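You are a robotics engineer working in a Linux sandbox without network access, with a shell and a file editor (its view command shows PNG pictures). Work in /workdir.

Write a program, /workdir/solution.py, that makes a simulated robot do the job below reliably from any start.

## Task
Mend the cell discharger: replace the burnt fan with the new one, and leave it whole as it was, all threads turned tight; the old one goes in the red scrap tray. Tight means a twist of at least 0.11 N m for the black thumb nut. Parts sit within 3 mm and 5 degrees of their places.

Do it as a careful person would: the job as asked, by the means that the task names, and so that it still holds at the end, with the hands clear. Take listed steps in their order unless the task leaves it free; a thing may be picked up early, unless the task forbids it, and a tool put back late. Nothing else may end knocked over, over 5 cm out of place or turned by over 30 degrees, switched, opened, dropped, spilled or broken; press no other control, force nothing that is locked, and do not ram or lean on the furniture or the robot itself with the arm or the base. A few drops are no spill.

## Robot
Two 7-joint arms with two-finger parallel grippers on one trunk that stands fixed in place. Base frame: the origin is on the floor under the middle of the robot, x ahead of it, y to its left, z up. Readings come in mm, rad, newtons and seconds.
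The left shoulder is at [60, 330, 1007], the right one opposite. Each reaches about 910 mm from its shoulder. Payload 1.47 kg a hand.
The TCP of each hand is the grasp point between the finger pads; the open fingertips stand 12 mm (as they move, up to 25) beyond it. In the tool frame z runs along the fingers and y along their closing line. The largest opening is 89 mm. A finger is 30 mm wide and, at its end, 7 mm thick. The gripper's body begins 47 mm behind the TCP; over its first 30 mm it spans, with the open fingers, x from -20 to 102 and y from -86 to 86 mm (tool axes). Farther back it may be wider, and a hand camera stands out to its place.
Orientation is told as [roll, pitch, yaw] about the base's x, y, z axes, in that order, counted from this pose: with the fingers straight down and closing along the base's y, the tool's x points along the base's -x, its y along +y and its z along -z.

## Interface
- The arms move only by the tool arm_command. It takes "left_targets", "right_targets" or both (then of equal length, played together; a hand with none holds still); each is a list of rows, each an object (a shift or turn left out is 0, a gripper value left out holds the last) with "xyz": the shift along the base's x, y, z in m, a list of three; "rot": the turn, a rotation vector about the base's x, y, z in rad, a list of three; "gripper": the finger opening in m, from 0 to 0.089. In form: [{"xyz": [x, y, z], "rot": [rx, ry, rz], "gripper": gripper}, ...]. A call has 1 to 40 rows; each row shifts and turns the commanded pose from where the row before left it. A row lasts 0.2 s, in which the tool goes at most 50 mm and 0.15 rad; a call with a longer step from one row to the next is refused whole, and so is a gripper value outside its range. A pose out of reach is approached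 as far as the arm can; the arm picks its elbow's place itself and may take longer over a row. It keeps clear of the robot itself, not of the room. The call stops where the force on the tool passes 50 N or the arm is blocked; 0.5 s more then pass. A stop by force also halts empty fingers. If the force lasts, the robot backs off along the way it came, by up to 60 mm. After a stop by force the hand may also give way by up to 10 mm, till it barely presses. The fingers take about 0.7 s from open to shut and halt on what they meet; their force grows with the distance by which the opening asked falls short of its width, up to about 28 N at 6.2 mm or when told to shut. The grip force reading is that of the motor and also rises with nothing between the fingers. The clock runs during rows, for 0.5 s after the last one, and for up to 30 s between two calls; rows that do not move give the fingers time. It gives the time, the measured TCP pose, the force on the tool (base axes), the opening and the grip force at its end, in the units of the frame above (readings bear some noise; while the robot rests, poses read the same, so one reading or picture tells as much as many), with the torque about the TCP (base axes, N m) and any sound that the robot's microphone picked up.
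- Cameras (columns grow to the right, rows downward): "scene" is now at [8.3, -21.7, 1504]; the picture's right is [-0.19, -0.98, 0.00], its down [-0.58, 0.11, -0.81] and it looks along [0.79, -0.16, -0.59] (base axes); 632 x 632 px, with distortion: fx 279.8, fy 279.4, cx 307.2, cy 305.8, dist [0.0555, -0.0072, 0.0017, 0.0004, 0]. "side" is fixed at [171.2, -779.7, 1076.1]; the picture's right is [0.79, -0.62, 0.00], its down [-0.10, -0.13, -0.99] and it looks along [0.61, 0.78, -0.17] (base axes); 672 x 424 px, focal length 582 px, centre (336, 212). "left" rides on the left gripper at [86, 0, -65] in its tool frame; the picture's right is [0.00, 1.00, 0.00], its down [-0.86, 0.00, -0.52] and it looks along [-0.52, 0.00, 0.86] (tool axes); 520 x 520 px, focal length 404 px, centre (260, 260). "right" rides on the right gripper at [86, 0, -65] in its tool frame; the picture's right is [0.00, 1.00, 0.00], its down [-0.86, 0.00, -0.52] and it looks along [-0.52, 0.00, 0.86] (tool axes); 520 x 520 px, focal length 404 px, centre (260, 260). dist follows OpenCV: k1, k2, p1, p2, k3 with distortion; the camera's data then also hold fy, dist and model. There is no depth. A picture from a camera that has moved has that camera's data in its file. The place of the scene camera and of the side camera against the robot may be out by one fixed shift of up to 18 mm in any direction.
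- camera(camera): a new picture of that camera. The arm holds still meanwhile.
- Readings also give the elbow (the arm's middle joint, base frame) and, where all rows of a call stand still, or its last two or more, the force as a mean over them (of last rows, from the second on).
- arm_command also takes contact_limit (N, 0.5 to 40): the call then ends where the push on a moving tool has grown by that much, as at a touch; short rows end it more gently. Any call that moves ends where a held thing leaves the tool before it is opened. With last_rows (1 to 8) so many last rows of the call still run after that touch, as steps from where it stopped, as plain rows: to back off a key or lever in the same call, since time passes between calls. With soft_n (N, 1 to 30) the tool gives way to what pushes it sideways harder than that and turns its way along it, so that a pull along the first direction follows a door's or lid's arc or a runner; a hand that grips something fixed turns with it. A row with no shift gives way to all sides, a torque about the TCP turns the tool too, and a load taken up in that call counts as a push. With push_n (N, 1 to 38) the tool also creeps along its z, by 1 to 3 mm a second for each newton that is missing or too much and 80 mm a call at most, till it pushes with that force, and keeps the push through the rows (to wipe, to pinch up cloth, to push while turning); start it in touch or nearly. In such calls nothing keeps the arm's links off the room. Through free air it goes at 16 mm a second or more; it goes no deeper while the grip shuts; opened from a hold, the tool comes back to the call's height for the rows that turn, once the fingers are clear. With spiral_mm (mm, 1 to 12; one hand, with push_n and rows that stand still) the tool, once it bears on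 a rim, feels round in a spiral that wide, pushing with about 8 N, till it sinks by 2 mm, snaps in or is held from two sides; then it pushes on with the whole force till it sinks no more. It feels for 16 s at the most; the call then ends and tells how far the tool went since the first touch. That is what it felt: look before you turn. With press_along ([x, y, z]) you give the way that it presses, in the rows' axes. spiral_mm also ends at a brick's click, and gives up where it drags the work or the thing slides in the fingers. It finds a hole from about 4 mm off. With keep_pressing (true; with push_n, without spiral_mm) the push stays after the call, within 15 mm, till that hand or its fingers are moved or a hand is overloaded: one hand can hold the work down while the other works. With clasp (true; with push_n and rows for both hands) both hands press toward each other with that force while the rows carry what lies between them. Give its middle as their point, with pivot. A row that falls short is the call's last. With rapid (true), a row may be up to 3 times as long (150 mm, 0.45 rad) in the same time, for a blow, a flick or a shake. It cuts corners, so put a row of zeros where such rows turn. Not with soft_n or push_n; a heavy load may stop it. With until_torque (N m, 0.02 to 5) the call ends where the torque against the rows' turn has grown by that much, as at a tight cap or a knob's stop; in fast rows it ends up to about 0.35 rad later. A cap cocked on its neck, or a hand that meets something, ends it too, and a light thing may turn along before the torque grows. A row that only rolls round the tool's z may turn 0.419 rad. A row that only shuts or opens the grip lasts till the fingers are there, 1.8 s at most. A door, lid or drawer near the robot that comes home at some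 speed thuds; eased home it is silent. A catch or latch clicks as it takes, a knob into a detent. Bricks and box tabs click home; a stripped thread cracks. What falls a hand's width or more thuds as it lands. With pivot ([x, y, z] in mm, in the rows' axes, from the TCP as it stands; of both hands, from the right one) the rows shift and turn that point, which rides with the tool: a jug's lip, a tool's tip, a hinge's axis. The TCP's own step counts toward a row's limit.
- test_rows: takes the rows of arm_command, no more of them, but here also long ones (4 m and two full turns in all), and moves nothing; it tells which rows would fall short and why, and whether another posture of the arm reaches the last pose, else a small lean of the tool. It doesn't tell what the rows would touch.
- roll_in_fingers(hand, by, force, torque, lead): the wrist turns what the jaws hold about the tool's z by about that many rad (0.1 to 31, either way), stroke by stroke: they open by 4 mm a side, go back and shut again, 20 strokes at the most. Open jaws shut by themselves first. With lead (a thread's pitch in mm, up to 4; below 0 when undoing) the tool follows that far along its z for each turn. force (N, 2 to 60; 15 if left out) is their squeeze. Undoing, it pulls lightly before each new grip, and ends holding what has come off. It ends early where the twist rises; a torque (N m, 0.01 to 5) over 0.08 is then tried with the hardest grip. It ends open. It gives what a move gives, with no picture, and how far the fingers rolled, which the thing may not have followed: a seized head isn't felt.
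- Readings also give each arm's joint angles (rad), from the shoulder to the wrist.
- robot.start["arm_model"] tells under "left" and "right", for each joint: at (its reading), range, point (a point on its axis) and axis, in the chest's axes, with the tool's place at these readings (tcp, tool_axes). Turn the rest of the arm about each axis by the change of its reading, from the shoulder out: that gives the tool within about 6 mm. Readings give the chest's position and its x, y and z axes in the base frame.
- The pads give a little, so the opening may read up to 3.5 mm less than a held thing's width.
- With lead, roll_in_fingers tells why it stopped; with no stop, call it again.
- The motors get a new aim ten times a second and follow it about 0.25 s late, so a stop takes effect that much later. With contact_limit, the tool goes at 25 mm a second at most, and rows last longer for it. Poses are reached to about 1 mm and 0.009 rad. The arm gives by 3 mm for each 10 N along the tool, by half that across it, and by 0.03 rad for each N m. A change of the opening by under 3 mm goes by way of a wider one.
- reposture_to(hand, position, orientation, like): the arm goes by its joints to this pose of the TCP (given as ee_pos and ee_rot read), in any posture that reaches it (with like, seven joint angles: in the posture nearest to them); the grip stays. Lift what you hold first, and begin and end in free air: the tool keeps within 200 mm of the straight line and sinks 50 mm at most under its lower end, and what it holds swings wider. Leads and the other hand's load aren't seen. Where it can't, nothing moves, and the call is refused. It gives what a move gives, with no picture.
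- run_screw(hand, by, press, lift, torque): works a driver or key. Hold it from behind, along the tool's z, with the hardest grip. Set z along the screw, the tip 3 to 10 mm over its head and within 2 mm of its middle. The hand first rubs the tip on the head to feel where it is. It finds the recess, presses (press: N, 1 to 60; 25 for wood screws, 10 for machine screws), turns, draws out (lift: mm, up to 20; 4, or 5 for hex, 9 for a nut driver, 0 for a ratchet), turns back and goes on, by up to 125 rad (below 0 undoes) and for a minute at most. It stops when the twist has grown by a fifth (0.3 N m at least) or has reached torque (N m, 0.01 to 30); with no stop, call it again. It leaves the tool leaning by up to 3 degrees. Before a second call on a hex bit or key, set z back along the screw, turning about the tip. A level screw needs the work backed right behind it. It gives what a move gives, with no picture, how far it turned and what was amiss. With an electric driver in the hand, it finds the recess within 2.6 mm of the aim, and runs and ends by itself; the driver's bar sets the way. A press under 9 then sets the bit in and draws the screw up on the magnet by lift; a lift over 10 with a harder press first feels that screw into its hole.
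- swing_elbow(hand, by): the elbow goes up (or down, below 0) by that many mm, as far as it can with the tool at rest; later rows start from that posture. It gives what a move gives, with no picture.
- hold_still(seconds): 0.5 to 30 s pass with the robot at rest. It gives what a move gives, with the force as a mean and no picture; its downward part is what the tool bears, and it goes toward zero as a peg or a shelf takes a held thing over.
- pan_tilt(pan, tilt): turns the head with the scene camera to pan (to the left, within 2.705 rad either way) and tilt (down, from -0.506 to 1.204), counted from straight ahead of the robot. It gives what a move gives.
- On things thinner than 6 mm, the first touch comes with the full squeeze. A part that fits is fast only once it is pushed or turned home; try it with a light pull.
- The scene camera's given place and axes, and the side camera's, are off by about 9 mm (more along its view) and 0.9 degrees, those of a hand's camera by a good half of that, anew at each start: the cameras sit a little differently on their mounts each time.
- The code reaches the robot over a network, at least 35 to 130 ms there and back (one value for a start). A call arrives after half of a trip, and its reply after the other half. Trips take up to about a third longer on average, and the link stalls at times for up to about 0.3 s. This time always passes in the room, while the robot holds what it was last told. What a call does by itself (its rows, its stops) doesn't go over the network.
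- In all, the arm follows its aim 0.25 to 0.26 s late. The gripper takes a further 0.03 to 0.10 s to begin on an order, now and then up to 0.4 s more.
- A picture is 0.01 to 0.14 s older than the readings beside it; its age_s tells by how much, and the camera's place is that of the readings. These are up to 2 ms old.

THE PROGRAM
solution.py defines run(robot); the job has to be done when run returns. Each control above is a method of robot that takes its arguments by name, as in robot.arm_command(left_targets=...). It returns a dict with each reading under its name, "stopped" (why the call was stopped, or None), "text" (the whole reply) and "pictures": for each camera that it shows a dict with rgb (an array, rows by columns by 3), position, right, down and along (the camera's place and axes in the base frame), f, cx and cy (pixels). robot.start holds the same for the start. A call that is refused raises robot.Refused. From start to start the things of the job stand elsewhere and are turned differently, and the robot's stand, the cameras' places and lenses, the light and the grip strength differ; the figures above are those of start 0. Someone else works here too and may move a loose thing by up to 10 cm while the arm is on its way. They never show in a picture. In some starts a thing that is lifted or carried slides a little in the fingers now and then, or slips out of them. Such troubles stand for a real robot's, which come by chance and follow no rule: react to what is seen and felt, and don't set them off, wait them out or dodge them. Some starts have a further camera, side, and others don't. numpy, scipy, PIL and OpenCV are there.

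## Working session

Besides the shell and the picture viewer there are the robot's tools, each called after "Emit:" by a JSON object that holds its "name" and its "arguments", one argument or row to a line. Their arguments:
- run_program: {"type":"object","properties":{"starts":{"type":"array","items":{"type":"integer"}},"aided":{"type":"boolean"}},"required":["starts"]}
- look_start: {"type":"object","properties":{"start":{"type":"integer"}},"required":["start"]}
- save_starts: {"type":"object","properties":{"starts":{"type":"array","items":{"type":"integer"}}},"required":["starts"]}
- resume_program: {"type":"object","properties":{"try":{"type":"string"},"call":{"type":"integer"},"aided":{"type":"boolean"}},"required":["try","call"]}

Start 0 reads:
time_s: 0.0
left_ee_pos: [418.3, 198.1, 1050.5]
left_ee_rot: [0.0, 0.0, 0.0]
left_ft_force: [0.4, 0.1, -0.3]
left_ft_torque: [0.03, 0.0, 0.01]
left_opening: 88.9
left_finger_force: 0.0
left_joint angles: [0.67, -0.344, -0.269, 2.133, -0.093, 1.342, -2.704]
left_elbow: [28.2, 373.8, 1299.7]
right_ee_pos: [365.2, -141.3, 1092.7]
right_ee_rot: [0.0, 0.0, 0.0]
right_ft_force: [0.5, -0.2, 1.0]
right_ft_torque: [-0.02, 0.02, -0.02]
right_opening: 88.7
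right_finger_force: 0.0
right_joint angles: [1.026, -0.435, -0.365, 2.07, -0.152, 1.484, -2.436]
right_elbow: [36.1, -407.2, 1292.2]
chest position: [-0.0, 0.0, 1006.9]
chest axes: [[1.0, 0.0, 0.0], [0.0, 1.0, 0.0], [0.0, 0.0, 1.0]]
head pan, tilt: [-0.194, 0.63]
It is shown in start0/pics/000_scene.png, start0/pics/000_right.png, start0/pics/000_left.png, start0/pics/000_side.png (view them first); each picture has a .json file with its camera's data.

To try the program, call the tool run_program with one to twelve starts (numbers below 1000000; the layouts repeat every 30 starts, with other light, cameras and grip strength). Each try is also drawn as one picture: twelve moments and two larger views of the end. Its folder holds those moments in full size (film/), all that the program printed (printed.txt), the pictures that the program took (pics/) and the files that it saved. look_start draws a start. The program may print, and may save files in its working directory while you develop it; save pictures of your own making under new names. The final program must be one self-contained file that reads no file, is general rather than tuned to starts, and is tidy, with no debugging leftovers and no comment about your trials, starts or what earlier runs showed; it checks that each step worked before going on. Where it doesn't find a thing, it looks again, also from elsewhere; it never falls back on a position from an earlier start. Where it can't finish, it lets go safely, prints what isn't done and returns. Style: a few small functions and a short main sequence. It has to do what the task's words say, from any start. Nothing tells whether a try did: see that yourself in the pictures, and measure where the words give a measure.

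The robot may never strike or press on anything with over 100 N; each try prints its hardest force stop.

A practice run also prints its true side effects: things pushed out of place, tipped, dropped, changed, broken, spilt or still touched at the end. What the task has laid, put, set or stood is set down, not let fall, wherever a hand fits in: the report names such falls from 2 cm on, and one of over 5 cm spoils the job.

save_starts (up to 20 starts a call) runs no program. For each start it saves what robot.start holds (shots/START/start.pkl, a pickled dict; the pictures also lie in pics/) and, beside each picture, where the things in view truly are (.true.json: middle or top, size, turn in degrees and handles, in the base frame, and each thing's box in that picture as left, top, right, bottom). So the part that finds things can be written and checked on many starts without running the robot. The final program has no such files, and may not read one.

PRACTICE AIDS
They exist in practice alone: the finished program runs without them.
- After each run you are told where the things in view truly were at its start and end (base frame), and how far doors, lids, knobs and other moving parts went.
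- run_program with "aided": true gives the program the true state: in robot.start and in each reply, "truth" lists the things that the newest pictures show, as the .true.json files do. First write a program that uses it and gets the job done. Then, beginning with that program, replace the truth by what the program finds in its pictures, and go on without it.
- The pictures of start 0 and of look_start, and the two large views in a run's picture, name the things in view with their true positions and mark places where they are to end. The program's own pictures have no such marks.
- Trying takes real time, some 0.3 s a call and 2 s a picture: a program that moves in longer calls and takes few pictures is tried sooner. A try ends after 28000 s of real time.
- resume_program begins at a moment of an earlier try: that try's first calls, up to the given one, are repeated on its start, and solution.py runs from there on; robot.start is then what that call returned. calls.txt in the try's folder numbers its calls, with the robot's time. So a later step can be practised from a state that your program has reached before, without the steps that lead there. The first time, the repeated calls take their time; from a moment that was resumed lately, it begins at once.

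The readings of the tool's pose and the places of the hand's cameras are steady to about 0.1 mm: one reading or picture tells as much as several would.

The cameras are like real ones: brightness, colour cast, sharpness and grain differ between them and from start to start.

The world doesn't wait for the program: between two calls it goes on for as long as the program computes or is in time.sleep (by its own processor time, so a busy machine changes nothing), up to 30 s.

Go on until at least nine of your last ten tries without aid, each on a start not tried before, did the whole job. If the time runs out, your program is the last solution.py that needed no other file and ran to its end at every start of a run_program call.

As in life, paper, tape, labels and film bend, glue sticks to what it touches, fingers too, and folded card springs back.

```bash
cd /workdir; ls -laR . | head -50; cat start0/pics/*.json
```

```text
.:
total 16
drwxr-xr-x  4 agent agent 4096 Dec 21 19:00 .
drwxr-xr-x 22 root  root  4096 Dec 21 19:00 ..
drwxr-xr-x  2 agent agent 4096 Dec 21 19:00 pics
drwxr-xr-x  3 agent agent 4096 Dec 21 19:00 start0

./pics:
total 8
drwxr-xr-x 2 agent agent 4096 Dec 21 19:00 .
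drwxr-xr-x 4 agent agent 4096 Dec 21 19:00 ..

./start0:
total 12
drwxr-xr-x 3 agent agent 4096 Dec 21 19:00 .
drwxr-xr-x 4 agent agent 4096 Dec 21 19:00 ..
drwxr-xr-x 2 agent agent 4096 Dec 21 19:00 pics

./start0/pics:
total 1560
drwxr-xr-x 2 agent agent   4096 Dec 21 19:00 .
drwxr-xr-x 3 agent agent   4096 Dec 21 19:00 ..
-rw-r--r-- 1 agent agent    190 Jan  1  1970 000_left.json
-rw-r--r-- 1 agent agent 328765 Jan  1  1970 000_left.png
-rw-r--r-- 1 agent agent    193 Jan  1  1970 000_right.json
-rw-r--r-- 1 agent agent 349390 Jan  1  1970 000_right.png
-rw-r--r-- 1 agent agent    273 Jan  1  1970 000_scene.json
-rw-r--r-- 1 agent agent 467186 Jan  1  1970 000_scene.png
-rw-r--r-- 1 agent agent    196 Jan  1  1970 000_side.json
-rw-r--r-- 1 agent agent 417459 Jan  1  1970 000_side.png
{"position": [332.6, 197.5, 1115.5], "right": [-0.001, 1.0, 0.0006], "down": [0.8561, 0.0005, 0.5168], "along": [0.5168, 0.001, -0.8561], "f": 403.7, "cx": 260.0, "cy": 260.0, "age_s": 0.04}{"position": [279.3, -141.1, 1157.5], "right": [-0.0011, 1.0, 0.0004], "down": [0.8561, 0.0007, 0.5168], "along": [0.5168, 0.0009, -0.8561], "f": 403.7, "cx": 260.0, "cy": 260.0, "age_s": 0.03}{"position": [8.3, -21.7, 1504.0], "right": [-0.1928, -0.9812, 0.0], "down": [-0.5777, 0.1135, -0.8083], "along": [0.7931, -0.1559, -0.5888], "f": 279.8, "cx": 307.2, "cy": 305.8, "fy": 279.4, "dist": [0.0555, -0.0072, 0.0017, 0.0004, 0], "model": "radial", "age_s": 0.023}{"position": [171.2, -779.7, 1076.1], "right": [0.7875, -0.6163, 0.0], "down": [-0.1026, -0.1311, -0.986], "along": [0.6077, 0.7765, -0.1665], "f": 582.5, "cx": 336.0, "cy": 212.0, "age_s": 0.094}
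```

View /workdir/start0/pics/000_scene.png

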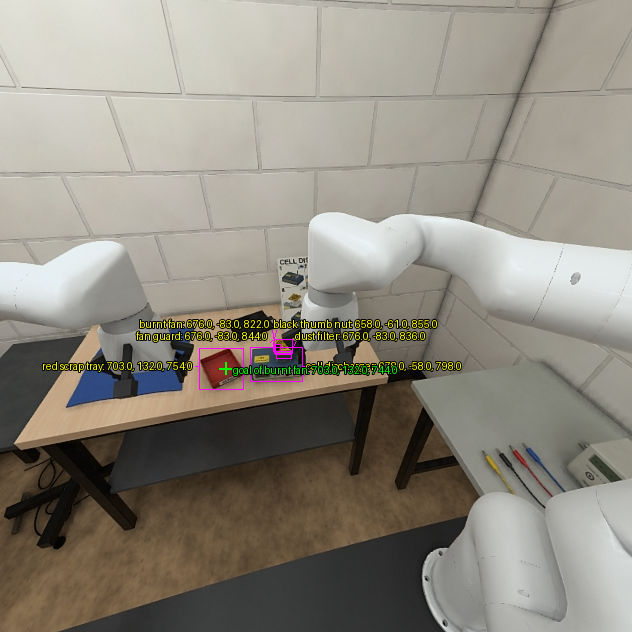

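View /workdir/start0/pics/000_right.png

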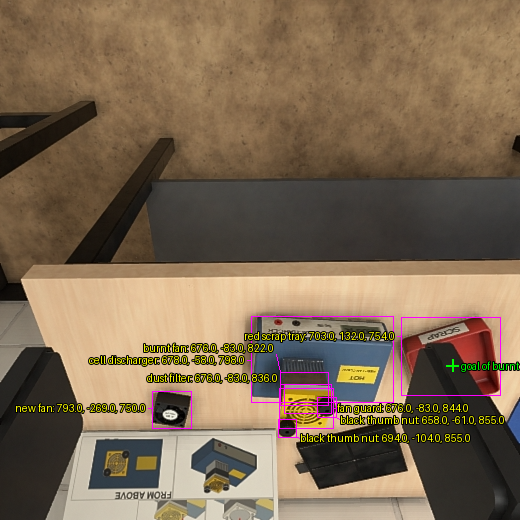

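View /workdir/start0/pics/000_left.png

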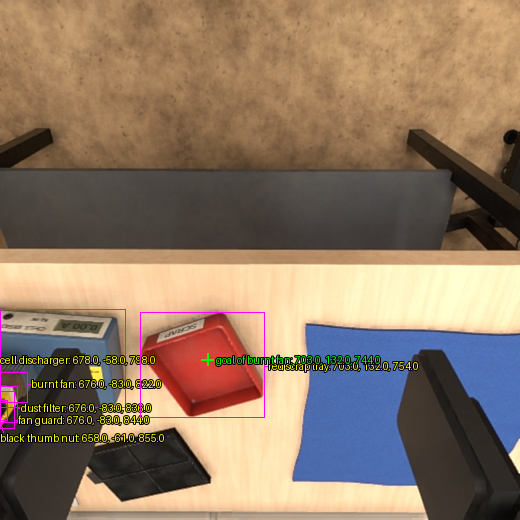

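View /workdir/start0/pics/000_side.png

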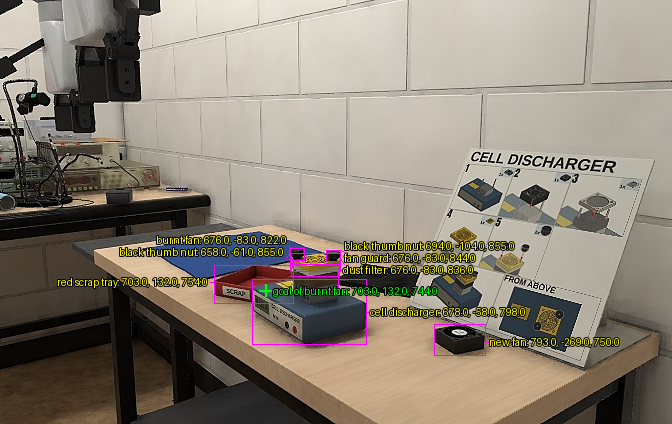

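Emit:
{"name": "save_starts", "arguments": {
  "starts": [0,1,2,3,4,5,6,7,8,9,10,11,12,13,14,15,16,17,18,19]
}}

```text
shots/0: start.pkl, pics/000_scene.true.json, pics/000_right.true.json, pics/000_left.true.json, pics/000_side.true.json
shots/1: start.pkl, pics/000_scene.true.json, pics/000_right.true.json, pics/000_left.true.json, pics/000_side.true.json
shots/2: start.pkl, pics/000_scene.true.json, pics/000_right.true.json, pics/000_left.true.json, pics/000_side.true.json
shots/3: start.pkl, pics/000_scene.true.json, pics/000_right.true.json, pics/000_left.true.json, pics/000_side.true.json
shots/4: start.pkl, pics/000_scene.true.json, pics/000_right.true.json, pics/000_left.true.json, pics/000_side.true.json
shots/5: start.pkl, pics/000_scene.true.json, pics/000_right.true.json, pics/000_left.true.json, pics/000_side.true.json
shots/6: start.pkl, pics/000_scene.true.json, pics/000_right.true.json, pics/000_left.true.json, pics/000_side.true.json
shots/7: start.pkl, pics/000_scene.true.json, pics/000_right.true.json, pics/000_left.true.json, pics/000_side.true.json
shots/8: start.pkl, pics/000_scene.true.json, pics/000_right.true.json, pics/000_left.true.json, pics/000_side.true.json
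shots/9: start.pkl, pics/000_scene.true.json, pics/000_right.true.json, pics/000_left.true.json, pics/000_side.true.json
shots/10: start.pkl, pics/000_scene.true.json, pics/000_right.true.json, pics/000_left.true.json, pics/000_side.true.json
shots/11: start.pkl, pics/000_scene.true.json, pics/000_right.true.json, pics/000_left.true.json, pics/000_side.true.json
shots/12: start.pkl, pics/000_scene.true.json, pics/000_right.true.json, pics/000_left.true.json, pics/000_side.true.json
shots/13: start.pkl, pics/000_scene.true.json, pics/000_right.true.json, pics/000_left.true.json, pics/000_side.true.json
shots/14: start.pkl, pics/000_scene.true.json, pics/000_right.true.json, pics/000_left.true.json, pics/000_side.true.json
shots/15: start.pkl, pics/000_scene.true.json, pics/000_right.true.json, pics/000_left.true.json, pics/000_side.true.json
shots/16: start.pkl, pics/000_scene.true.json, pics/000_right.true.json, pics/000_left.true.json, pics/000_side.true.json
shots/17: start.pkl, pics/000_scene.true.json, pics/000_right.true.json, pics/000_left.true.json, pics/000_side.true.json
shots/18: start.pkl, pics/000_scene.true.json, pics/000_right.true.json, pics/000_left.true.json, pics/000_side.true.json
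shots/19: start.pkl, pics/000_scene.true.json, pics/000_right.true.json, pics/000_left.true.json, pics/000_side.true.json
```

```bash
cd /workdir; ls -R shots | head -40; for f in shots/0/pics/*.true.json; do echo $f; cat $f; echo; done; nproc; free -g; python3 -c "import cv2,scipy,numpy,sys;print(cv2.__version__,scipy.__version__,numpy.__version__,sys.version)"; pip list 2>/dev/null
```

```text
shots:
0
1
10
11
12
13
14
15
16
17
18
19
2
3
4
5
6
7
8
9

shots/0:
pics
start.pkl

shots/0/pics:
000_left.json
000_left.png
000_left.true.json
000_right.json
000_right.png
000_right.true.json
000_scene.json
000_scene.png
000_scene.true.json
000_side.json
000_side.png
000_side.true.json

shots/0/pics/000_left.true.json
{"time_s": 0.0, "things": [{"name": "cell discharger", "centre": [678.0, -58.0, 798.0], "size": [170.0, 110.0, 116.0], "yaw": -95.0, "tilt": 0, "foot_top_z": [740.0, 856.0], "box": [0, 309, 125, 407]}, {"name": "new fan", "centre": [793.0, -269.0, 750.0], "size": [50.0, 50.0, 20.0], "yaw": 75.0, "tilt": 0, "foot_top_z": [740.0, 760.0]}, {"name": "dust filter", "centre": [676.0, -83.0, 836.0], "size": [53.0, 53.0, 8.0], "yaw": -95.0, "tilt": 0, "foot_top_z": [832.0, 840.0], "box": [0, 386, 17, 422]}, {"name": "fan guard", "centre": [676.0, -83.0, 844.0], "size": [56.0, 56.0, 8.0], "yaw": -95.0, "tilt": 0, "foot_top_z": [840.0, 848.0], "box": [0, 391, 14, 428]}, {"name": "black thumb nut", "centre": [658.0, -61.0, 855.0], "size": [20.0, 20.0, 14.0], "yaw": -95.0, "tilt": 0, "foot_top_z": [848.0, 862.0], "box": [0, 400, 7, 420]}, {"name": "black thumb nut", "centre": [694.0, -104.0, 855.0], "size": [20.0, 20.0, 14.0], "yaw": -95.0, "tilt": 0, "foot_top_z": [848.0, 862.0]}, {"name": "burnt fan", "centre": [676.0, -83.0, 822.0], "size": [50.0, 50.0, 20.0], "yaw": -95.0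, "tilt": 0, "foot_top_z": [812.0, 832.0], "box": [0, 372, 27, 402]}, {"name": "scrap", "top": [703.0, 132.0, 744.0], "size": [104.0, 124.0], "yaw": -68.0}, {"name": "red scrap tray", "centre": [703.0, 132.0, 754.0], "size": [110.0, 130.0, 28.0], "yaw": -68.0, "tilt": 0, "foot_top_z": [740.0, 768.0], "box": [140, 312, 264, 417]}]}
shots/0/pics/000_right.true.json
{"time_s": 0.0, "things": [{"name": "cell discharger", "centre": [678.0, -58.0, 798.0], "size": [170.0, 110.0, 116.0], "yaw": -95.0, "tilt": 0, "foot_top_z": [740.0, 856.0], "box": [251, 316, 393, 402]}, {"name": "new fan", "centre": [793.0, -269.0, 750.0], "size": [50.0, 50.0, 20.0], "yaw": 75.0, "tilt": 0, "foot_top_z": [740.0, 760.0], "box": [152, 391, 191, 428]}, {"name": "dust filter", "centre": [676.0, -83.0, 836.0], "size": [53.0, 53.0, 8.0], "yaw": -95.0, "tilt": 0, "foot_top_z": [832.0, 840.0], "box": [284, 384, 331, 413]}, {"name": "fan guard", "centre": [676.0, -83.0, 844.0], "size": [56.0, 56.0, 8.0], "yaw": -95.0, "tilt": 0, "foot_top_z": [840.0, 848.0], "box": [279, 388, 333, 428]}, {"name": "black thumb nut", "centre": [658.0, -61.0, 855.0], "size": [20.0, 20.0, 14.0], "yaw": -95.0, "tilt": 0, "foot_top_z": [848.0, 862.0], "box": [317, 397, 336, 417]}, {"name": "black thumb nut", "centre": [694.0, -104.0, 855.0], "size": [20.0, 20.0, 14.0], "yaw": -95.0, "tilt": 0, "foot_top_z": [848.0, 862.0], "box": [278, 419, 296, 437]}, {"name": "burnt fan", "centre": [676.0, -83.0, 822.0], "size": [50.0, 50.0, 20.0], "yaw": -95.0, "tilt": 0, "foot_top_z": [812.0, 832.0], "box": [280, 372, 328, 405]}, {"name": "scrap", "top": [703.0, 132.0, 744.0], "size": [104.0, 124.0], "yaw": -68.0}, {"name": "red scrap tray", "centre": [703.0, 132.0, 754.0], "size": [110.0, 130.0, 28.0], "yaw": -68.0, "tilt": 0, "foot_top_z":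 [740.0, 768.0], "box": [401, 317, 500, 395]}]}
shots/0/pics/000_scene.true.json
{"time_s": 0.0, "things": [{"name": "cell discharger", "centre": [678.0, -58.0, 798.0], "size": [170.0, 110.0, 116.0], "yaw": -95.0, "tilt": 0, "foot_top_z": [740.0, 856.0], "box": [250, 347, 302, 381]}, {"name": "new fan", "centre": [793.0, -269.0, 750.0], "size": [50.0, 50.0, 20.0], "yaw": 75.0, "tilt": 0, "foot_top_z": [740.0, 760.0]}, {"name": "dust filter", "centre": [676.0, -83.0, 836.0], "size": [53.0, 53.0, 8.0], "yaw": -95.0, "tilt": 0, "foot_top_z": [832.0, 840.0], "box": [275, 351, 291, 354]}, {"name": "fan guard", "centre": [676.0, -83.0, 844.0], "size": [56.0, 56.0, 8.0], "yaw": -95.0, "tilt": 0, "foot_top_z": [840.0, 848.0], "box": [274, 339, 292, 353]}, {"name": "black thumb nut", "centre": [658.0, -61.0, 855.0], "size": [20.0, 20.0, 14.0], "yaw": -95.0, "tilt": 0, "foot_top_z": [848.0, 862.0], "box": [273, 344, 280, 351]}, {"name": "black thumb nut", "centre": [694.0, -104.0, 855.0], "size": [20.0, 20.0, 14.0], "yaw": -95.0, "tilt": 0, "foot_top_z": [848.0, 862.0]}, {"name": "burnt fan", "centre": [676.0, -83.0, 822.0], "size": [50.0, 50.0, 20.0], "yaw": -95.0, "tilt": 0, "foot_top_z": [812.0, 832.0], "box": [276, 353, 291, 358]}, {"name": "scrap", "top": [703.0, 132.0, 744.0], "size": [104.0, 124.0], "yaw": -68.0}, {"name": "red scrap tray", "centre": [703.0, 132.0, 754.0], "size": [110.0, 130.0, 28.0], "yaw": -68.0, "tilt": 0, "foot_top_z": [740.0, 768.0], "box": [199, 348, 243, 389]}]}
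shots/0/pics/000_side.true.json
{"time_s": 0.0, "things": [{"name": "cell discharger", "centre": [678.0, -58.0, 798.0], "size": [170.0, 110.0, 116.0], "yaw": -95.0, "tilt": 0, "foot_top_z": [740.0, 856.0], "box": [252, 279, 366, 344]}, {"name": "new fan", "centre": [793.0, -269.0, 750.0], "size": [50.0, 50.0, 20.0], "yaw": 75.0, "tilt": 0, "foot_top_z": [740.0, 760.0], "box": [434, 324, 485, 355]}, {"name": "dust filter", "centre": [676.0, -83.0, 836.0], "size": [53.0, 53.0, 8.0], "yaw": -95.0, "tilt": 0, "foot_top_z": [832.0, 840.0], "box": [291, 264, 339, 276]}, {"name": "fan guard", "centre": [676.0, -83.0, 844.0], "size": [56.0, 56.0, 8.0], "yaw": -95.0, "tilt": 0, "foot_top_z": [840.0, 848.0], "box": [290, 253, 340, 271]}, {"name": "black thumb nut", "centre": [658.0, -61.0, 855.0], "size": [20.0, 20.0, 14.0], "yaw": -95.0, "tilt": 0, "foot_top_z": [848.0, 862.0], "box": [290, 248, 304, 260]}, {"name": "black thumb nut", "centre": [694.0, -104.0, 855.0], "size": [20.0, 20.0, 14.0], "yaw": -95.0, "tilt": 0, "foot_top_z": [848.0, 862.0], "box": [326, 250, 340, 261]}, {"name": "burnt fan", "centre": [676.0, -83.0, 822.0], "size": [50.0, 50.0, 20.0], "yaw": -95.0, "tilt": 0, "foot_top_z": [812.0, 832.0], "box": [293, 269, 338, 289]}, {"name": "scrap", "top": [703.0, 132.0, 744.0], "size": [104.0, 124.0], "yaw": -68.0}, {"name": "red scrap tray", "centre": [703.0, 132.0, 754.0], "size": [110.0, 130.0, 28.0], "yaw": -68.0, "tilt": 0, "foot_top_z": [740.0, 768.0], "box": [214, 265, 293, 303]}]}
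2
               total        used        free      shared  buff/cache   available
Mem:               3           0           3           0           0           3
Swap:              0           0           0
4.12.0 1.16.1 2.3.5 3.13.15 (main, Aug  5 2026, 12:25:43) [GCC 15.3.0]
```

Emit:
{"name": "save_starts", "arguments": {
  "starts": [20,21,22,23,24,25,26,27,28,29]
}}

```text
shots/20: start.pkl, pics/000_scene.true.json, pics/000_right.true.json, pics/000_left.true.json, pics/000_side.true.json
shots/21: start.pkl, pics/000_scene.true.json, pics/000_right.true.json, pics/000_left.true.json, pics/000_side.true.json
shots/22: start.pkl, pics/000_scene.true.json, pics/000_right.true.json, pics/000_left.true.json, pics/000_side.true.json
shots/23: start.pkl, pics/000_scene.true.json, pics/000_right.true.json, pics/000_left.true.json, pics/000_side.true.json
shots/24: start.pkl, pics/000_scene.true.json, pics/000_right.true.json, pics/000_left.true.json, pics/000_side.true.json
shots/25: start.pkl, pics/000_scene.true.json, pics/000_right.true.json, pics/000_left.true.json, pics/000_side.true.json
shots/26: start.pkl, pics/000_scene.true.json, pics/000_right.true.json, pics/000_left.true.json, pics/000_side.true.json
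shots/27: start.pkl, pics/000_scene.true.json, pics/000_right.true.json, pics/000_left.true.json, pics/000_side.true.json
shots/28: start.pkl, pics/000_scene.true.json, pics/000_right.true.json, pics/000_left.true.json, pics/000_side.true.json
shots/29: start.pkl, pics/000_scene.true.json, pics/000_right.true.json, pics/000_left.true.json, pics/000_side.true.json
```

```bash
cd /workdir; mkdir -p tools v; cat > tools/summ.py <<'E'
import json,pickle,glob,numpy as np
for s in range(30):
    d=pickle.load(open(f'shots/{s}/start.pkl','rb'))
    T={}
    things=json.load(open(f'shots/{s}/pics/000_scene.true.json'))['things']
    print(s,list(d['pictures']),d['left_ee_pos'],d['right_ee_pos'],d.get('head pan, tilt'))
    for t in things:
        print('    ',t['name'],t.get('centre',t.get('top')),t['size'],t['yaw'],t.get('tilt'))
print(d.keys()); print(d['text']); print(d['arm_model'])
E
python3 tools/summ.py
```

```text
0 ['scene', 'right', 'left', 'side'] [418.3, 198.1, 1050.5] [365.2, -141.3, 1092.7] [-0.194, 0.63]
     cell discharger [678.0, -58.0, 798.0] [170.0, 110.0, 116.0] -95.0 0
     new fan [793.0, -269.0, 750.0] [50.0, 50.0, 20.0] 75.0 0
     dust filter [676.0, -83.0, 836.0] [53.0, 53.0, 8.0] -95.0 0
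     fan guard [676.0, -83.0, 844.0] [56.0, 56.0, 8.0] -95.0 0
     black thumb nut [658.0, -61.0, 855.0] [20.0, 20.0, 14.0] -95.0 0
     black thumb nut [694.0, -104.0, 855.0] [20.0, 20.0, 14.0] -95.0 0
     burnt fan [676.0, -83.0, 822.0] [50.0, 50.0, 20.0] -95.0 0
     scrap [703.0, 132.0, 744.0] [104.0, 124.0] -68.0 None
     red scrap tray [703.0, 132.0, 754.0] [110.0, 130.0, 28.0] -68.0 0
1 ['scene', 'right', 'left', 'side'] [380.2, 93.2, 1061.7] [424.5, -184.7, 1075.4] [-0.051, 0.782]
     cell discharger [703.0, -94.0, 798.0] [170.0, 110.0, 116.0] -94.0 0
     new fan [730.0, -284.0, 750.0] [50.0, 50.0, 20.0] -132.0 0
     dust filter [701.0, -119.0, 836.0] [53.0, 53.0, 8.0] -94.0 0
     fan guard [701.0, -119.0, 844.0] [56.0, 56.0, 8.0] -94.0 0
     black thumb nut [682.0, -98.0, 855.0] [20.0, 20.0, 14.0] -94.0 0
     black thumb nut [719.0, -141.0, 855.0] [20.0, 20.0, 14.0] -94.0 0
     burnt fan [701.0, -119.0, 822.0] [50.0, 50.0, 20.0] -94.0 0
     scrap [739.0, 125.0, 744.0] [104.0, 124.0] -75.0 None
2 ['scene', 'right', 'left', 'side'] [489.3, 81.2, 1040.0] [428.1, -445.0, 1036.8] [-0.169, 0.798]
     cell discharger [654.0, -237.0, 798.0] [170.0, 110.0, 116.0] -78.0 0
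     new fan [781.0, -230.0, 750.0] [50.0, 50.0, 20.0] -105.0 0
     dust filter [659.0, -262.0, 836.0] [53.0, 53.0, 8.0] -78.0 0
     fan guard [659.0, -262.0, 844.0] [56.0, 56.0, 8.0] -78.0 0
     black thumb nut [636.0, -246.0, 855.0] [20.0, 20.0, 14.0] -78.0 0
     black thumb nut [683.0, -277.0, 855.0] [20.0, 20.0, 14.0] -78.0 0
     burnt fan [659.0, -262.0, 822.0] [50.0, 50.0, 20.0] -78.0 0
     scrap [673.0, 1.0, 744.0] [104.0, 124.0] -96.0 None
     red scrap tray [673.0, 1.0, 754.0] [110.0, 130.0, 28.0] -96.0 0
     yellow banana plug [254.0, -663.0, 746.0] [12.0, 12.0, 54.0] -90.0 90
     black banana plug [254.0, -703.0, 746.0] [12.0, 12.0, 54.0] -90.0 90
3 ['scene', 'right', 'left', 'side'] [482.3, 97.3, 1027.0] [413.8, -207.2, 1062.1] [-0.01, 0.82]
     cell discharger [691.0, -112.0, 798.0] [170.0, 110.0, 116.0] -94.0 0
     new fan [575.0, -117.0, 750.0] [50.0, 50.0, 20.0] 26.0 0
     dust filter [689.0, -136.0, 836.0] [53.0, 53.0, 8.0] -94.0 0
     fan guard [689.0, -136.0, 844.0] [56.0, 56.0, 8.0] -94.0 0
     black thumb nut [670.0, -115.0, 855.0] [20.0, 20.0, 14.0] -94.0 0
     black thumb nut [707.0, -158.0, 855.0] [20.0, 20.0, 14.0] -94.0 0
     burnt fan [689.0, -136.0, 822.0] [50.0, 50.0, 20.0] -94.0 0
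     scrap [685.0, 101.0, 744.0] [104.0, 124.0] -84.0 None
     red scrap tray [685.0, 101.0, 754.0] [110.0, 130.0, 28.0] -84.0 0
4 ['scene', 'right', 'left', 'side'] [456.8, 74.3, 1044.8] [380.1, -345.9, 1074.8] [-0.279, 0.819]
     cell discharger [698.0, -203.0, 798.0] [170.0, 110.0, 116.0] -92.0 0
     new fan [565.0, -313.0, 750.0] [50.0, 50.0, 20.0] 62.0 0
     dust filter [698.0, -228.0, 836.0] [53.0, 53.0, 8.0] -92.0 0
     fan guard [698.0, -228.0, 844.0] [56.0, 56.0, 8.0] -92.0 0
     black thumb nut [678.0, -207.0, 855.0] [20.0, 20.0, 14.0] -92.0 0
     black thumb nut [717.0, -248.0, 855.0] [20.0, 20.0, 14.0] -92.0 0
     burnt fan [698.0, -228.0, 822.0] [50.0, 50.0, 20.0] -92.0 0
     scrap [645.0, 14.0, 744.0] [104.0, 124.0] -86.0 None
     red scrap tray [645.0, 14.0, 754.0] [110.0, 130.0, 28.0] -86.0 0
5 ['scene', 'right', 'left', 'side'] [488.6, 46.0, 1042.5] [431.4, -397.8, 1022.5] [-0.257, 0.801]
     cell discharger [703.0, -254.0, 798.0] [170.0, 110.0, 116.0] -76.0 0
     new fan [730.0, -414.0, 750.0] [50.0, 50.0, 20.0] 20.0 0
     dust filter [709.0, -278.0, 836.0] [53.0, 53.0, 8.0] -76.0 0
     fan guard [709.0, -278.0, 844.0] [56.0, 56.0, 8.0] -76.0 0
     black thumb nut [685.0, -264.0, 855.0] [20.0, 20.0, 14.0] -76.0 0
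     black thumb nut [733.0, -293.0, 855.0] [20.0, 20.0, 14.0] -76.0 0
     burnt fan [709.0, -278.0, 822.0] [50.0, 50.0, 20.0] -76.0 0
     scrap [707.0, -32.0, 744.0] [104.0, 124.0] -65.0 None
     red scrap tray [707.0, -32.0, 754.0] [110.0, 130.0, 28.0] -65.0 0
6 ['scene', 'right', 'left', 'side'] [432.9, 163.9, 1023.7] [353.5, -168.5, 1097.6] [-0.063, 0.874]
     cell discharger [641.0, -77.0, 798.0] [170.0, 110.0, 116.0] -106.0 0
     new fan [685.0, -265.0, 750.0] [50.0, 50.0, 20.0] -19.0 0
     dust filter [634.0, -101.0, 836.0] [53.0, 53.0, 8.0] -106.0 0
     fan guard [634.0, -101.0, 844.0] [56.0, 56.0, 8.0] -106.0 0
     black thumb nut [620.0, -76.0, 855.0] [20.0, 20.0, 14.0] -106.0 0
     black thumb nut [648.0, -126.0, 855.0] [20.0, 20.0, 14.0] -106.0 0
     burnt fan [634.0, -101.0, 822.0] [50.0, 50.0, 20.0] -106.0 0
     scrap [687.0, 119.0, 744.0] [104.0, 124.0] -98.0 None
     red scrap tray [687.0, 119.0, 754.0] [110.0, 130.0, 28.0] -98.0 0
7 ['scene', 'right', 'left', 'side'] [383.0, 82.2, 1085.9] [430.8, -324.1, 1027.6] [-0.124, 0.826]
     cell discharger [684.0, -139.0, 798.0] [170.0, 110.0, 116.0] -86.0 0
     new fan [656.0, -365.0, 750.0] [50.0, 50.0, 20.0] -168.0 0
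     dust filter [686.0, -164.0, 836.0] [53.0, 53.0, 8.0] -86.0 0
     fan guard [686.0, -164.0, 844.0] [56.0, 56.0, 8.0] -86.0 0
     black thumb nut [665.0, -146.0, 855.0] [20.0, 20.0, 14.0] -86.0 0
     black thumb nut [707.0, -183.0, 855.0] [20.0, 20.0, 14.0] -86.0 0
     burnt fan [686.0, -164.0, 822.0] [50.0, 50.0, 20.0] -86.0 0
     scrap [721.0, 45.0, 744.0] [104.0, 124.0] -89.0 None
8 ['scene', 'right', 'left', 'side'] [370.5, 126.8, 1104.2] [403.0, -227.1, 1102.6] [0.005, 0.883]
     cell discharger [694.0, -87.0, 798.0] [170.0, 110.0, 116.0] -106.0 0
     new fan [566.0, -83.0, 750.0] [50.0, 50.0, 20.0] 122.0 0
     dust filter [687.0, -111.0, 836.0] [53.0, 53.0, 8.0] -106.0 0
     fan guard [687.0, -111.0, 844.0] [56.0, 56.0, 8.0] -106.0 0
     black thumb nut [674.0, -86.0, 855.0] [20.0, 20.0, 14.0] -106.0 0
     black thumb nut [701.0, -136.0, 855.0] [20.0, 20.0, 14.0] -106.0 0
     burnt fan [687.0, -111.0, 822.0] [50.0, 50.0, 20.0] -106.0 0
     scrap [659.0, 105.0, 744.0] [104.0, 124.0] -72.0 None
9 ['scene', 'right', 'left', 'side'] [381.4, 88.6, 1063.9] [399.2, -233.9, 1045.7] [-0.058, 0.621]
     cell discharger [666.0, -114.0, 798.0] [170.0, 110.0, 116.0] -104.0 0
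     new fan [751.0, -258.0, 750.0] [50.0, 50.0, 20.0] -178.0 0
     dust filter [660.0, -139.0, 836.0] [53.0, 53.0, 8.0] -104.0 0
     fan guard [660.0, -139.0, 844.0] [56.0, 56.0, 8.0] -104.0 0
     black thumb nut [645.0, -115.0, 855.0] [20.0, 20.0, 14.0] -104.0 0
     black thumb nut [675.0, -163.0, 855.0] [20.0, 20.0, 14.0] -104.0 0
     burnt fan [660.0, -139.0, 822.0] [50.0, 50.0, 20.0] -104.0 0
     scrap [636.0, 125.0, 744.0] [104.0, 124.0] -94.0 None
     red scrap tray [636.0, 125.0, 754.0] [110.0, 130.0, 28.0] -94.0 0
10 ['scene', 'right', 'left', 'side'] [412.7, 209.5, 1055.0] [415.4, -204.0, 1022.9] [-0.197, 0.834]
     cell discharger [676.0, -41.0, 798.0] [170.0, 110.0, 116.0] -113.0 0
     new fan [694.0, -268.0, 750.0] [50.0, 50.0, 20.0] -171.0 0
     dust filter [667.0, -64.0, 836.0] [53.0, 53.0, 8.0] -113.0 0
     fan guard [667.0, -64.0, 844.0] [56.0, 56.0, 8.0] -113.0 0
     black thumb nut [656.0, -37.0, 855.0] [20.0, 20.0, 14.0] -113.0 0
     black thumb nut [677.0, -90.0, 855.0] [20.0, 20.0, 14.0] -113.0 0
     burnt fan [667.0, -64.0, 822.0] [50.0, 50.0, 20.0] -113.0 0
     scrap [722.0, 169.0, 744.0] [104.0, 124.0] -93.0 None
     red scrap tray [722.0, 169.0, 754.0] [110.0, 130.0, 28.0] -93.0 0
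11 ['scene', 'right', 'left', 'side'] [428.1, 175.7, 1022.4] [400.8, -231.1, 1051.2] [0.005, 0.84]
     cell discharger [656.0, -98.0, 798.0] [170.0, 110.0, 116.0] -91.0 0
     new fan [611.0, -266.0, 750.0] [50.0, 50.0, 20.0] 140.0 0
     dust filter [655.0, -123.0, 836.0] [53.0, 53.0, 8.0] -91.0 0
     fan guard [655.0, -123.0, 844.0] [56.0, 56.0, 8.0] -91.0 0
     black thumb nut [636.0, -102.0, 855.0] [20.0, 20.0, 14.0] -91.0 0
     black thumb nut [675.0, -143.0, 855.0] [20.0, 20.0, 14.0] -91.0 0
     burnt fan [655.0, -123.0, 822.0] [50.0, 50.0, 20.0] -91.0 0
     scrap [636.0, 127.0, 744.0] [104.0, 124.0] -85.0 None
     red scrap tray [636.0, 127.0, 754.0] [110.0, 130.0, 28.0] -85.0 0
12 ['scene', 'right', 'left', 'side'] [437.2, 152.4, 1048.2] [385.4, -255.5, 1125.7] [-0.283, 0.738]
     cell discharger [712.0, -94.0, 798.0] [170.0, 110.0, 116.0] -104.0 0
     new fan [694.0, -298.0, 750.0] [50.0, 50.0, 20.0] -95.0 0
     dust filter [706.0, -118.0, 836.0] [53.0, 53.0, 8.0] -104.0 0
     fan guard [706.0, -118.0, 844.0] [56.0, 56.0, 8.0] -104.0 0
     black thumb nut [691.0, -94.0, 855.0] [20.0, 20.0, 14.0] -104.0 0
     black thumb nut [720.0, -142.0, 855.0] [20.0, 20.0, 14.0] -104.0 0
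     burnt fan [706.0, -118.0, 822.0] [50.0, 50.0, 20.0] -104.0 0
     scrap [758.0, 85.0, 744.0] [104.0, 124.0] -95.0 None
     red scrap tray [758.0, 85.0, 754.0] [110.0, 130.0, 28.0] -95.0 0
13 ['scene', 'right', 'left', 'side'] [435.7, 156.0, 1069.7] [389.0, -250.3, 1118.5] [-0.119, 0.799]
     cell discharger [621.0, -113.0, 798.0] [170.0, 110.0, 116.0] -68.0 0
     new fan [631.0, -306.0, 750.0] [50.0, 50.0, 20.0] 174.0 0
     dust filter [630.0, -137.0, 836.0] [53.0, 53.0, 8.0] -68.0 0
     fan guard [630.0, -137.0, 844.0] [56.0, 56.0, 8.0] -68.0 0
     black thumb nut [604.0, -126.0, 855.0] [20.0, 20.0, 14.0] -68.0 0
     black thumb nut [656.0, -148.0, 855.0] [20.0, 20.0, 14.0] -68.0 0
     burnt fan [630.0, -137.0, 822.0] [50.0, 50.0, 20.0] -68.0 0
     scrap [654.0, 99.0, 744.0] [104.0, 124.0] -97.0 None
     red scrap tray [654.0, 99.0, 754.0] [110.0, 130.0, 28.0] -97.0 0
14 ['scene', 'right', 'left', 'side'] [426.7, 179.2, 1070.8] [437.8, -286.9, 1034.7] [0.056, 0.778]
     cell discharger [662.0, -81.0, 798.0] [170.0, 110.0, 116.0] -82.0 0
     new fan [778.0, -64.0, 750.0] [50.0, 50.0, 20.0] 98.0 0
     dust filter [666.0, -106.0, 836.0] [53.0, 53.0, 8.0] -82.0 0
     fan guard [666.0, -106.0, 844.0] [56.0, 56.0, 8.0] -82.0 0
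     black thumb nut [643.0, -89.0, 855.0] [20.0, 20.0, 14.0] -82.0 0
     black thumb nut [688.0, -123.0, 855.0] [20.0, 20.0, 14.0] -82.0 0
     burnt fan [666.0, -106.0, 822.0] [50.0, 50.0, 20.0] -82.0 0
     scrap [725.0, 101.0, 744.0] [104.0, 124.0] -74.0 None
     yellow banana plug [254.0, -563.0, 746.0] [12.0, 12.0, 54.0] -90.0 90
     red scrap tray [725.0, 101.0, 754.0] [110.0, 130.0, 28.0] -74.0 0
15 ['scene', 'right', 'left', 'side'] [387.4, 58.2, 1069.9] [389.0, -250.6, 1118.0] [-0.187, 0.824]
     cell discharger [708.0, -147.0, 798.0] [170.0, 110.0, 116.0] -100.0 0
     new fan [677.0, -352.0, 750.0] [50.0, 50.0, 20.0] 129.0 0
     dust filter [704.0, -172.0, 836.0] [53.0, 53.0, 8.0] -100.0 0
     fan guard [704.0, -172.0, 844.0] [56.0, 56.0, 8.0] -100.0 0
     black thumb nut [688.0, -149.0, 855.0] [20.0, 20.0, 14.0] -100.0 0
     black thumb nut [720.0, -195.0, 855.0] [20.0, 20.0, 14.0] -100.0 0
     burnt fan [704.0, -172.0, 822.0] [50.0, 50.0, 20.0] -100.0 0
     scrap [687.0, 30.0, 744.0] [104.0, 124.0] -82.0 None
     red scrap tray [687.0, 30.0, 754.0] [110.0, 130.0, 28.0] -82.0 0
16 ['scene', 'right', 'left', 'side'] [434.0, 160.9, 1023.3] [419.7, -194.8, 1064.6] [-0.01, 0.82]
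     cell discharger [673.0, -104.0, 798.0] [170.0, 110.0, 116.0] -96.0 0
     new fan [711.0, -247.0, 750.0] [50.0, 50.0, 20.0] -178.0 0
     dust filter [670.0, -128.0, 836.0] [53.0, 53.0, 8.0] -96.0 0
     fan guard [670.0, -128.0, 844.0] [56.0, 56.0, 8.0] -96.0 0
     black thumb nut [653.0, -106.0, 855.0] [20.0, 20.0, 14.0] -96.0 0
     black thumb nut [688.0, -151.0, 855.0] [20.0, 20.0, 14.0] -96.0 0
     burnt fan [670.0, -128.0, 822.0] [50.0, 50.0, 20.0] -96.0 0
     scrap [686.0, 91.0, 744.0] [104.0, 124.0] -97.0 None
     red scrap tray [686.0, 91.0, 754.0] [110.0, 130.0, 28.0] -97.0 0
17 ['scene', 'right', 'left', 'side'] [420.0, 194.7, 1055.0] [356.5, -162.1, 1124.4] [-0.082, 0.672]
     cell discharger [633.0, -17.0, 798.0] [170.0, 110.0, 116.0] -95.0 0
     new fan [671.0, -176.0, 750.0] [50.0, 50.0, 20.0] 109.0 0
     dust filter [631.0, -42.0, 836.0] [53.0, 53.0, 8.0] -95.0 0
     fan guard [631.0, -42.0, 844.0] [56.0, 56.0, 8.0] -95.0 0
     black thumb nut [613.0, -20.0, 855.0] [20.0, 20.0, 14.0] -95.0 0
     black thumb nut [649.0, -64.0, 855.0] [20.0, 20.0, 14.0] -95.0 0
     burnt fan [631.0, -42.0, 822.0] [50.0, 50.0, 20.0] -95.0 0
     scrap [659.0, 175.0, 744.0] [104.0, 124.0] -82.0 None
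     red scrap tray [659.0, 175.0, 754.0] [110.0, 130.0, 28.0] -82.0 0
18 ['scene', 'right', 'left', 'side'] [495.6, 86.8, 1039.9] [463.2, -364.5, 1076.7] [-0.342, 0.831]
     cell discharger [664.0, -239.0, 798.0] [170.0, 110.0, 116.0] -101.0 0
     new fan [641.0, -430.0, 750.0] [50.0, 50.0, 20.0] 151.0 0
     dust filter [660.0, -264.0, 836.0] [53.0, 53.0, 8.0] -101.0 0
     fan guard [660.0, -264.0, 844.0] [56.0, 56.0, 8.0] -101.0 0
     black thumb nut [644.0, -241.0, 855.0] [20.0, 20.0, 14.0] -101.0 0
     black thumb nut [675.0, -288.0, 855.0] [20.0, 20.0, 14.0] -101.0 0
     burnt fan [660.0, -264.0, 822.0] [50.0, 50.0, 20.0] -101.0 0
     scrap [628.0, -34.0, 744.0] [104.0, 124.0] -96.0 None
     red scrap tray [628.0, -34.0, 754.0] [110.0, 130.0, 28.0] -96.0 0Traceback (most recent call last):
  File "/workdir/tools/summ.py", line 8, in <module>
    print('    ',t['name'],t.get('centre',t.get('top')),t['size'],t['yaw'],t.get('tilt'))
                                                        ~^^^^^^^^
KeyError: 'size'
```

```bash
cd /workdir; cat > tools/summ.py <<'E'
import json,pickle,glob,numpy as np
for s in range(30):
    d=pickle.load(open(f'shots/{s}/start.pkl','rb'))
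    T={}
    for f in glob.glob(f'shots/{s}/pics/*.true.json'):
        for t in json.load(open(f))['things']: T[t['name']]=t
    g=lambda n:(T[n].get('centre'),T[n]['yaw']) if n in T else None
    print(s,len(d['pictures']),g('cell discharger'),g('new fan'),g('red scrap tray'),[n for n in T if n not in ('cell discharger','new fan','dust filter','fan guard','black thumb nut','burnt fan','scrap','red scrap tray')])
print(d.keys()); print(d['text']); print(d['arm_model'])
E
python3 tools/summ.py
python3 - <<'E'
from PIL import Image
for cam,w,h in (('side',672,424),):
  for k in range(2):
    im=Image.new('RGB',(w*3,h*3))
    for i in range(9):
        im.paste(Image.open(f'/workdir/shots/{k*9+i}/pics/000_{cam}.png'),((i%3)*w,(i//3)*h))
    im.save(f'/workdir/v/{cam}{k}.png')
im=Image.open('/workdir/shots/0/pics/000_side.png').crop((430,130,672,390)).resize((968,1040),Image.LANCZOS); im.save('/workdir/v/board.png')
E
```

```text
0 4 ([678.0, -58.0, 798.0], -95.0) ([793.0, -269.0, 750.0], 75.0) ([703.0, 132.0, 754.0], -68.0) []
1 4 ([703.0, -94.0, 798.0], -94.0) ([730.0, -284.0, 750.0], -132.0) None []
2 4 ([654.0, -237.0, 798.0], -78.0) ([781.0, -230.0, 750.0], -105.0) ([673.0, 1.0, 754.0], -96.0) ['yellow banana plug', 'black banana plug']
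3 4 ([691.0, -112.0, 798.0], -94.0) ([575.0, -117.0, 750.0], 26.0) ([685.0, 101.0, 754.0], -84.0) []
4 4 ([698.0, -203.0, 798.0], -92.0) ([565.0, -313.0, 750.0], 62.0) ([645.0, 14.0, 754.0], -86.0) []
5 4 ([703.0, -254.0, 798.0], -76.0) ([730.0, -414.0, 750.0], 20.0) ([707.0, -32.0, 754.0], -65.0) []
6 4 ([641.0, -77.0, 798.0], -106.0) ([685.0, -265.0, 750.0], -19.0) ([687.0, 119.0, 754.0], -98.0) []
7 4 ([684.0, -139.0, 798.0], -86.0) ([656.0, -365.0, 750.0], -168.0) None []
8 4 ([694.0, -87.0, 798.0], -106.0) ([566.0, -83.0, 750.0], 122.0) None []
9 4 ([666.0, -114.0, 798.0], -104.0) ([751.0, -258.0, 750.0], -178.0) ([636.0, 125.0, 754.0], -94.0) []
10 4 ([676.0, -41.0, 798.0], -113.0) ([694.0, -268.0, 750.0], -171.0) ([722.0, 169.0, 754.0], -93.0) []
11 4 ([656.0, -98.0, 798.0], -91.0) ([611.0, -266.0, 750.0], 140.0) ([636.0, 127.0, 754.0], -85.0) []
12 4 ([712.0, -94.0, 798.0], -104.0) ([694.0, -298.0, 750.0], -95.0) ([758.0, 85.0, 754.0], -95.0) []
13 4 ([621.0, -113.0, 798.0], -68.0) ([631.0, -306.0, 750.0], 174.0) ([654.0, 99.0, 754.0], -97.0) []
14 4 ([662.0, -81.0, 798.0], -82.0) ([778.0, -64.0, 750.0], 98.0) ([725.0, 101.0, 754.0], -74.0) ['yellow banana plug']
15 4 ([708.0, -147.0, 798.0], -100.0) ([677.0, -352.0, 750.0], 129.0) ([687.0, 30.0, 754.0], -82.0) []
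16 4 ([673.0, -104.0, 798.0], -96.0) ([711.0, -247.0, 750.0], -178.0) ([686.0, 91.0, 754.0], -97.0) []
17 4 ([633.0, -17.0, 798.0], -95.0) ([671.0, -176.0, 750.0], 109.0) ([659.0, 175.0, 754.0], -82.0) []
18 4 ([664.0, -239.0, 798.0], -101.0) ([641.0, -430.0, 750.0], 151.0) ([628.0, -34.0, 754.0], -96.0) ['microfibre cloth']
19 4 ([648.0, -128.0, 798.0], -85.0) ([684.0, -365.0, 750.0], 69.0) ([670.0, 35.0, 754.0], -93.0) []
20 4 ([681.0, -77.0, 798.0], -59.0) ([768.0, -264.0, 750.0], 88.0) ([719.0, 139.0, 754.0], -125.0) []
21 4 ([682.0, -91.0, 798.0], -108.0) ([718.0, -275.0, 750.0], 13.0) ([677.0, 112.0, 754.0], -110.0) []
22 4 ([673.0, -114.0, 798.0], -56.0) ([677.0, -319.0, 750.0], 126.0) ([689.0, 114.0, 754.0], -94.0) []
23 4 ([681.0, -144.0, 798.0], -66.0) ([689.0, -335.0, 750.0], -129.0) ([672.0, 63.0, 754.0], -112.0) []
24 4 ([722.0, -121.0, 798.0], -95.0) ([764.0, -264.0, 750.0], 43.0) None []
25 4 ([660.0, -145.0, 798.0], -101.0) ([663.0, -366.0, 750.0], -118.0) ([676.0, 91.0, 754.0], -102.0) []
26 4 ([689.0, -107.0, 798.0], -68.0) ([564.0, -203.0, 750.0], 3.0) ([605.0, 94.0, 754.0], -103.0) []
27 4 ([686.0, -109.0, 798.0], -72.0) ([551.0, -173.0, 750.0], -60.0) None []
28 4 ([739.0, -208.0, 798.0], -100.0) ([688.0, -384.0, 750.0], -56.0) None []
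29 4 ([712.0, -178.0, 798.0], -92.0) ([718.0, -466.0, 750.0], 21.0) None []
dict_keys(['stopped', 'text', 'time_s', 'left_ee_pos', 'left_ee_rot', 'left_ft_force', 'left_ft_torque', 'left_opening', 'left_finger_force', 'left_joint angles', 'left_elbow', 'right_ee_pos', 'right_ee_rot', 'right_ft_force', 'right_ft_torque', 'right_opening', 'right_finger_force', 'right_joint angles', 'right_elbow', 'chest position', 'chest axes', 'head pan, tilt', 'pictures', 'arm_model'])
time_s: 0.0
left_ee_pos: [389.5, 41.4, 1054.0]
left_ee_rot: [0.0, 0.0, 0.0]
left_ft_force: [0.3, 0.0, -0.1]
left_ft_torque: [0.02, -0.01, -0.01]
left_opening: 88.8
left_finger_force: 0.2
left_joint angles: [0.579, -0.143, 0.129, 1.946, 0.019, 1.337, -2.438]
left_elbow: [63.0, 321.1, 1302.4]
right_ee_pos: [428.8, -259.8, 1123.2]
right_ee_rot: [0.0, 0.0, 0.0]
right_ft_force: [-0.6, -0.5, -0.3]
right_ft_torque: [-0.01, 0.01, 0.03]
right_opening: 88.8
right_finger_force: 0.1
right_joint angles: [1.578, -0.724, -0.89, 1.885, -0.548, 1.737, -2.409]
right_elbow: [103.3, -499.8, 1247.4]
chest position: [0.0, -0.1, 1007.1]
chest axes: [[1.0, 0.0, 0.0], [0.0, 1.0, 0.0], [0.0, 0.0, 1.0]]
head pan, tilt: [-0.152, 0.784]
{'left': {'at': [0.57927, -0.14277, 0.12985, 1.94517, 0.01885, 1.33745, -2.4377], 'range': [[-3.05433, 3.05433], [-2.02458, 2.05949], [-3.05433, 3.05433], [-0.05236, 3.15905], [-3.05433, 3.05433], [-1.65806, 3.10669], [-3.05433, 3.05433]], 'point': [[60.0, 330.0, 0.0], [60.0, 330.0, 0.0], [25.1, 352.8, 290.0], [64.5, 318.9, 297.4], [331.4, 90.7, 293.8], [331.4, 90.7, 293.8], [389.4, 41.5, 196.8]], 'axis': [[0.0, 0.0, -1.0], [0.5474, 0.8368, 0.0], [0.119, -0.0779, -0.9898], [0.6501, 0.7596, 0.0184], [-0.742, 0.6294, 0.2308], [0.6469, 0.7626, 0.0002], [-0.0005, 0.0002, 1.0]], 'slides': [False, False, False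, False, False, False, False], 'tcp': [389.4, 41.4, 47.0], 'tool_axes': [[-1.0, -0.0003, -0.0005], [-0.0003, 1.0, -0.0002], [0.0005, -0.0002, -1.0]]}, 'right': {'at': [1.57848, -0.72361, -0.88977, 1.88565, -0.54838, 1.73608, -2.40908], 'range': [[-3.05433, 3.05433], [-2.02458, 2.05949], [-3.05433, 3.05433], [-0.05236, 3.15905], [-3.05433, 3.05433], [-1.65806, 3.10669], [-3.05433, 3.05433]], 'point': [[60.0, -330.0, 0.0], [60.0, -330.0, 0.0], [61.5, -524.0, 219.6], [102.1, -498.9, 241.5], [372.3, -310.4, 363.0], [372.3, -310.4, 363.0], [428.8, -259.6, 265.9]], 'axis': [[0.0, 0.0, 1.0], [-1.0, -0.0077, 0.0], [0.0051, -0.6621, 0.7494], [-0.634, 0.5775, 0.5144], [0.7338, 0.6592, 0.1643], [-0.6683, 0.7439, 0.0002], [-0.0003, 0.0001, -1.0]], 'slides': [False, False, False, False, False, False, False], 'tcp': [428.8, -259.6, 116.1], 'tool_axes': [[-1.0, 0.0005, 0.0003], [0.0005, 1.0, 0.0001], [-0.0003, 0.0001, -1.0]]}}
```

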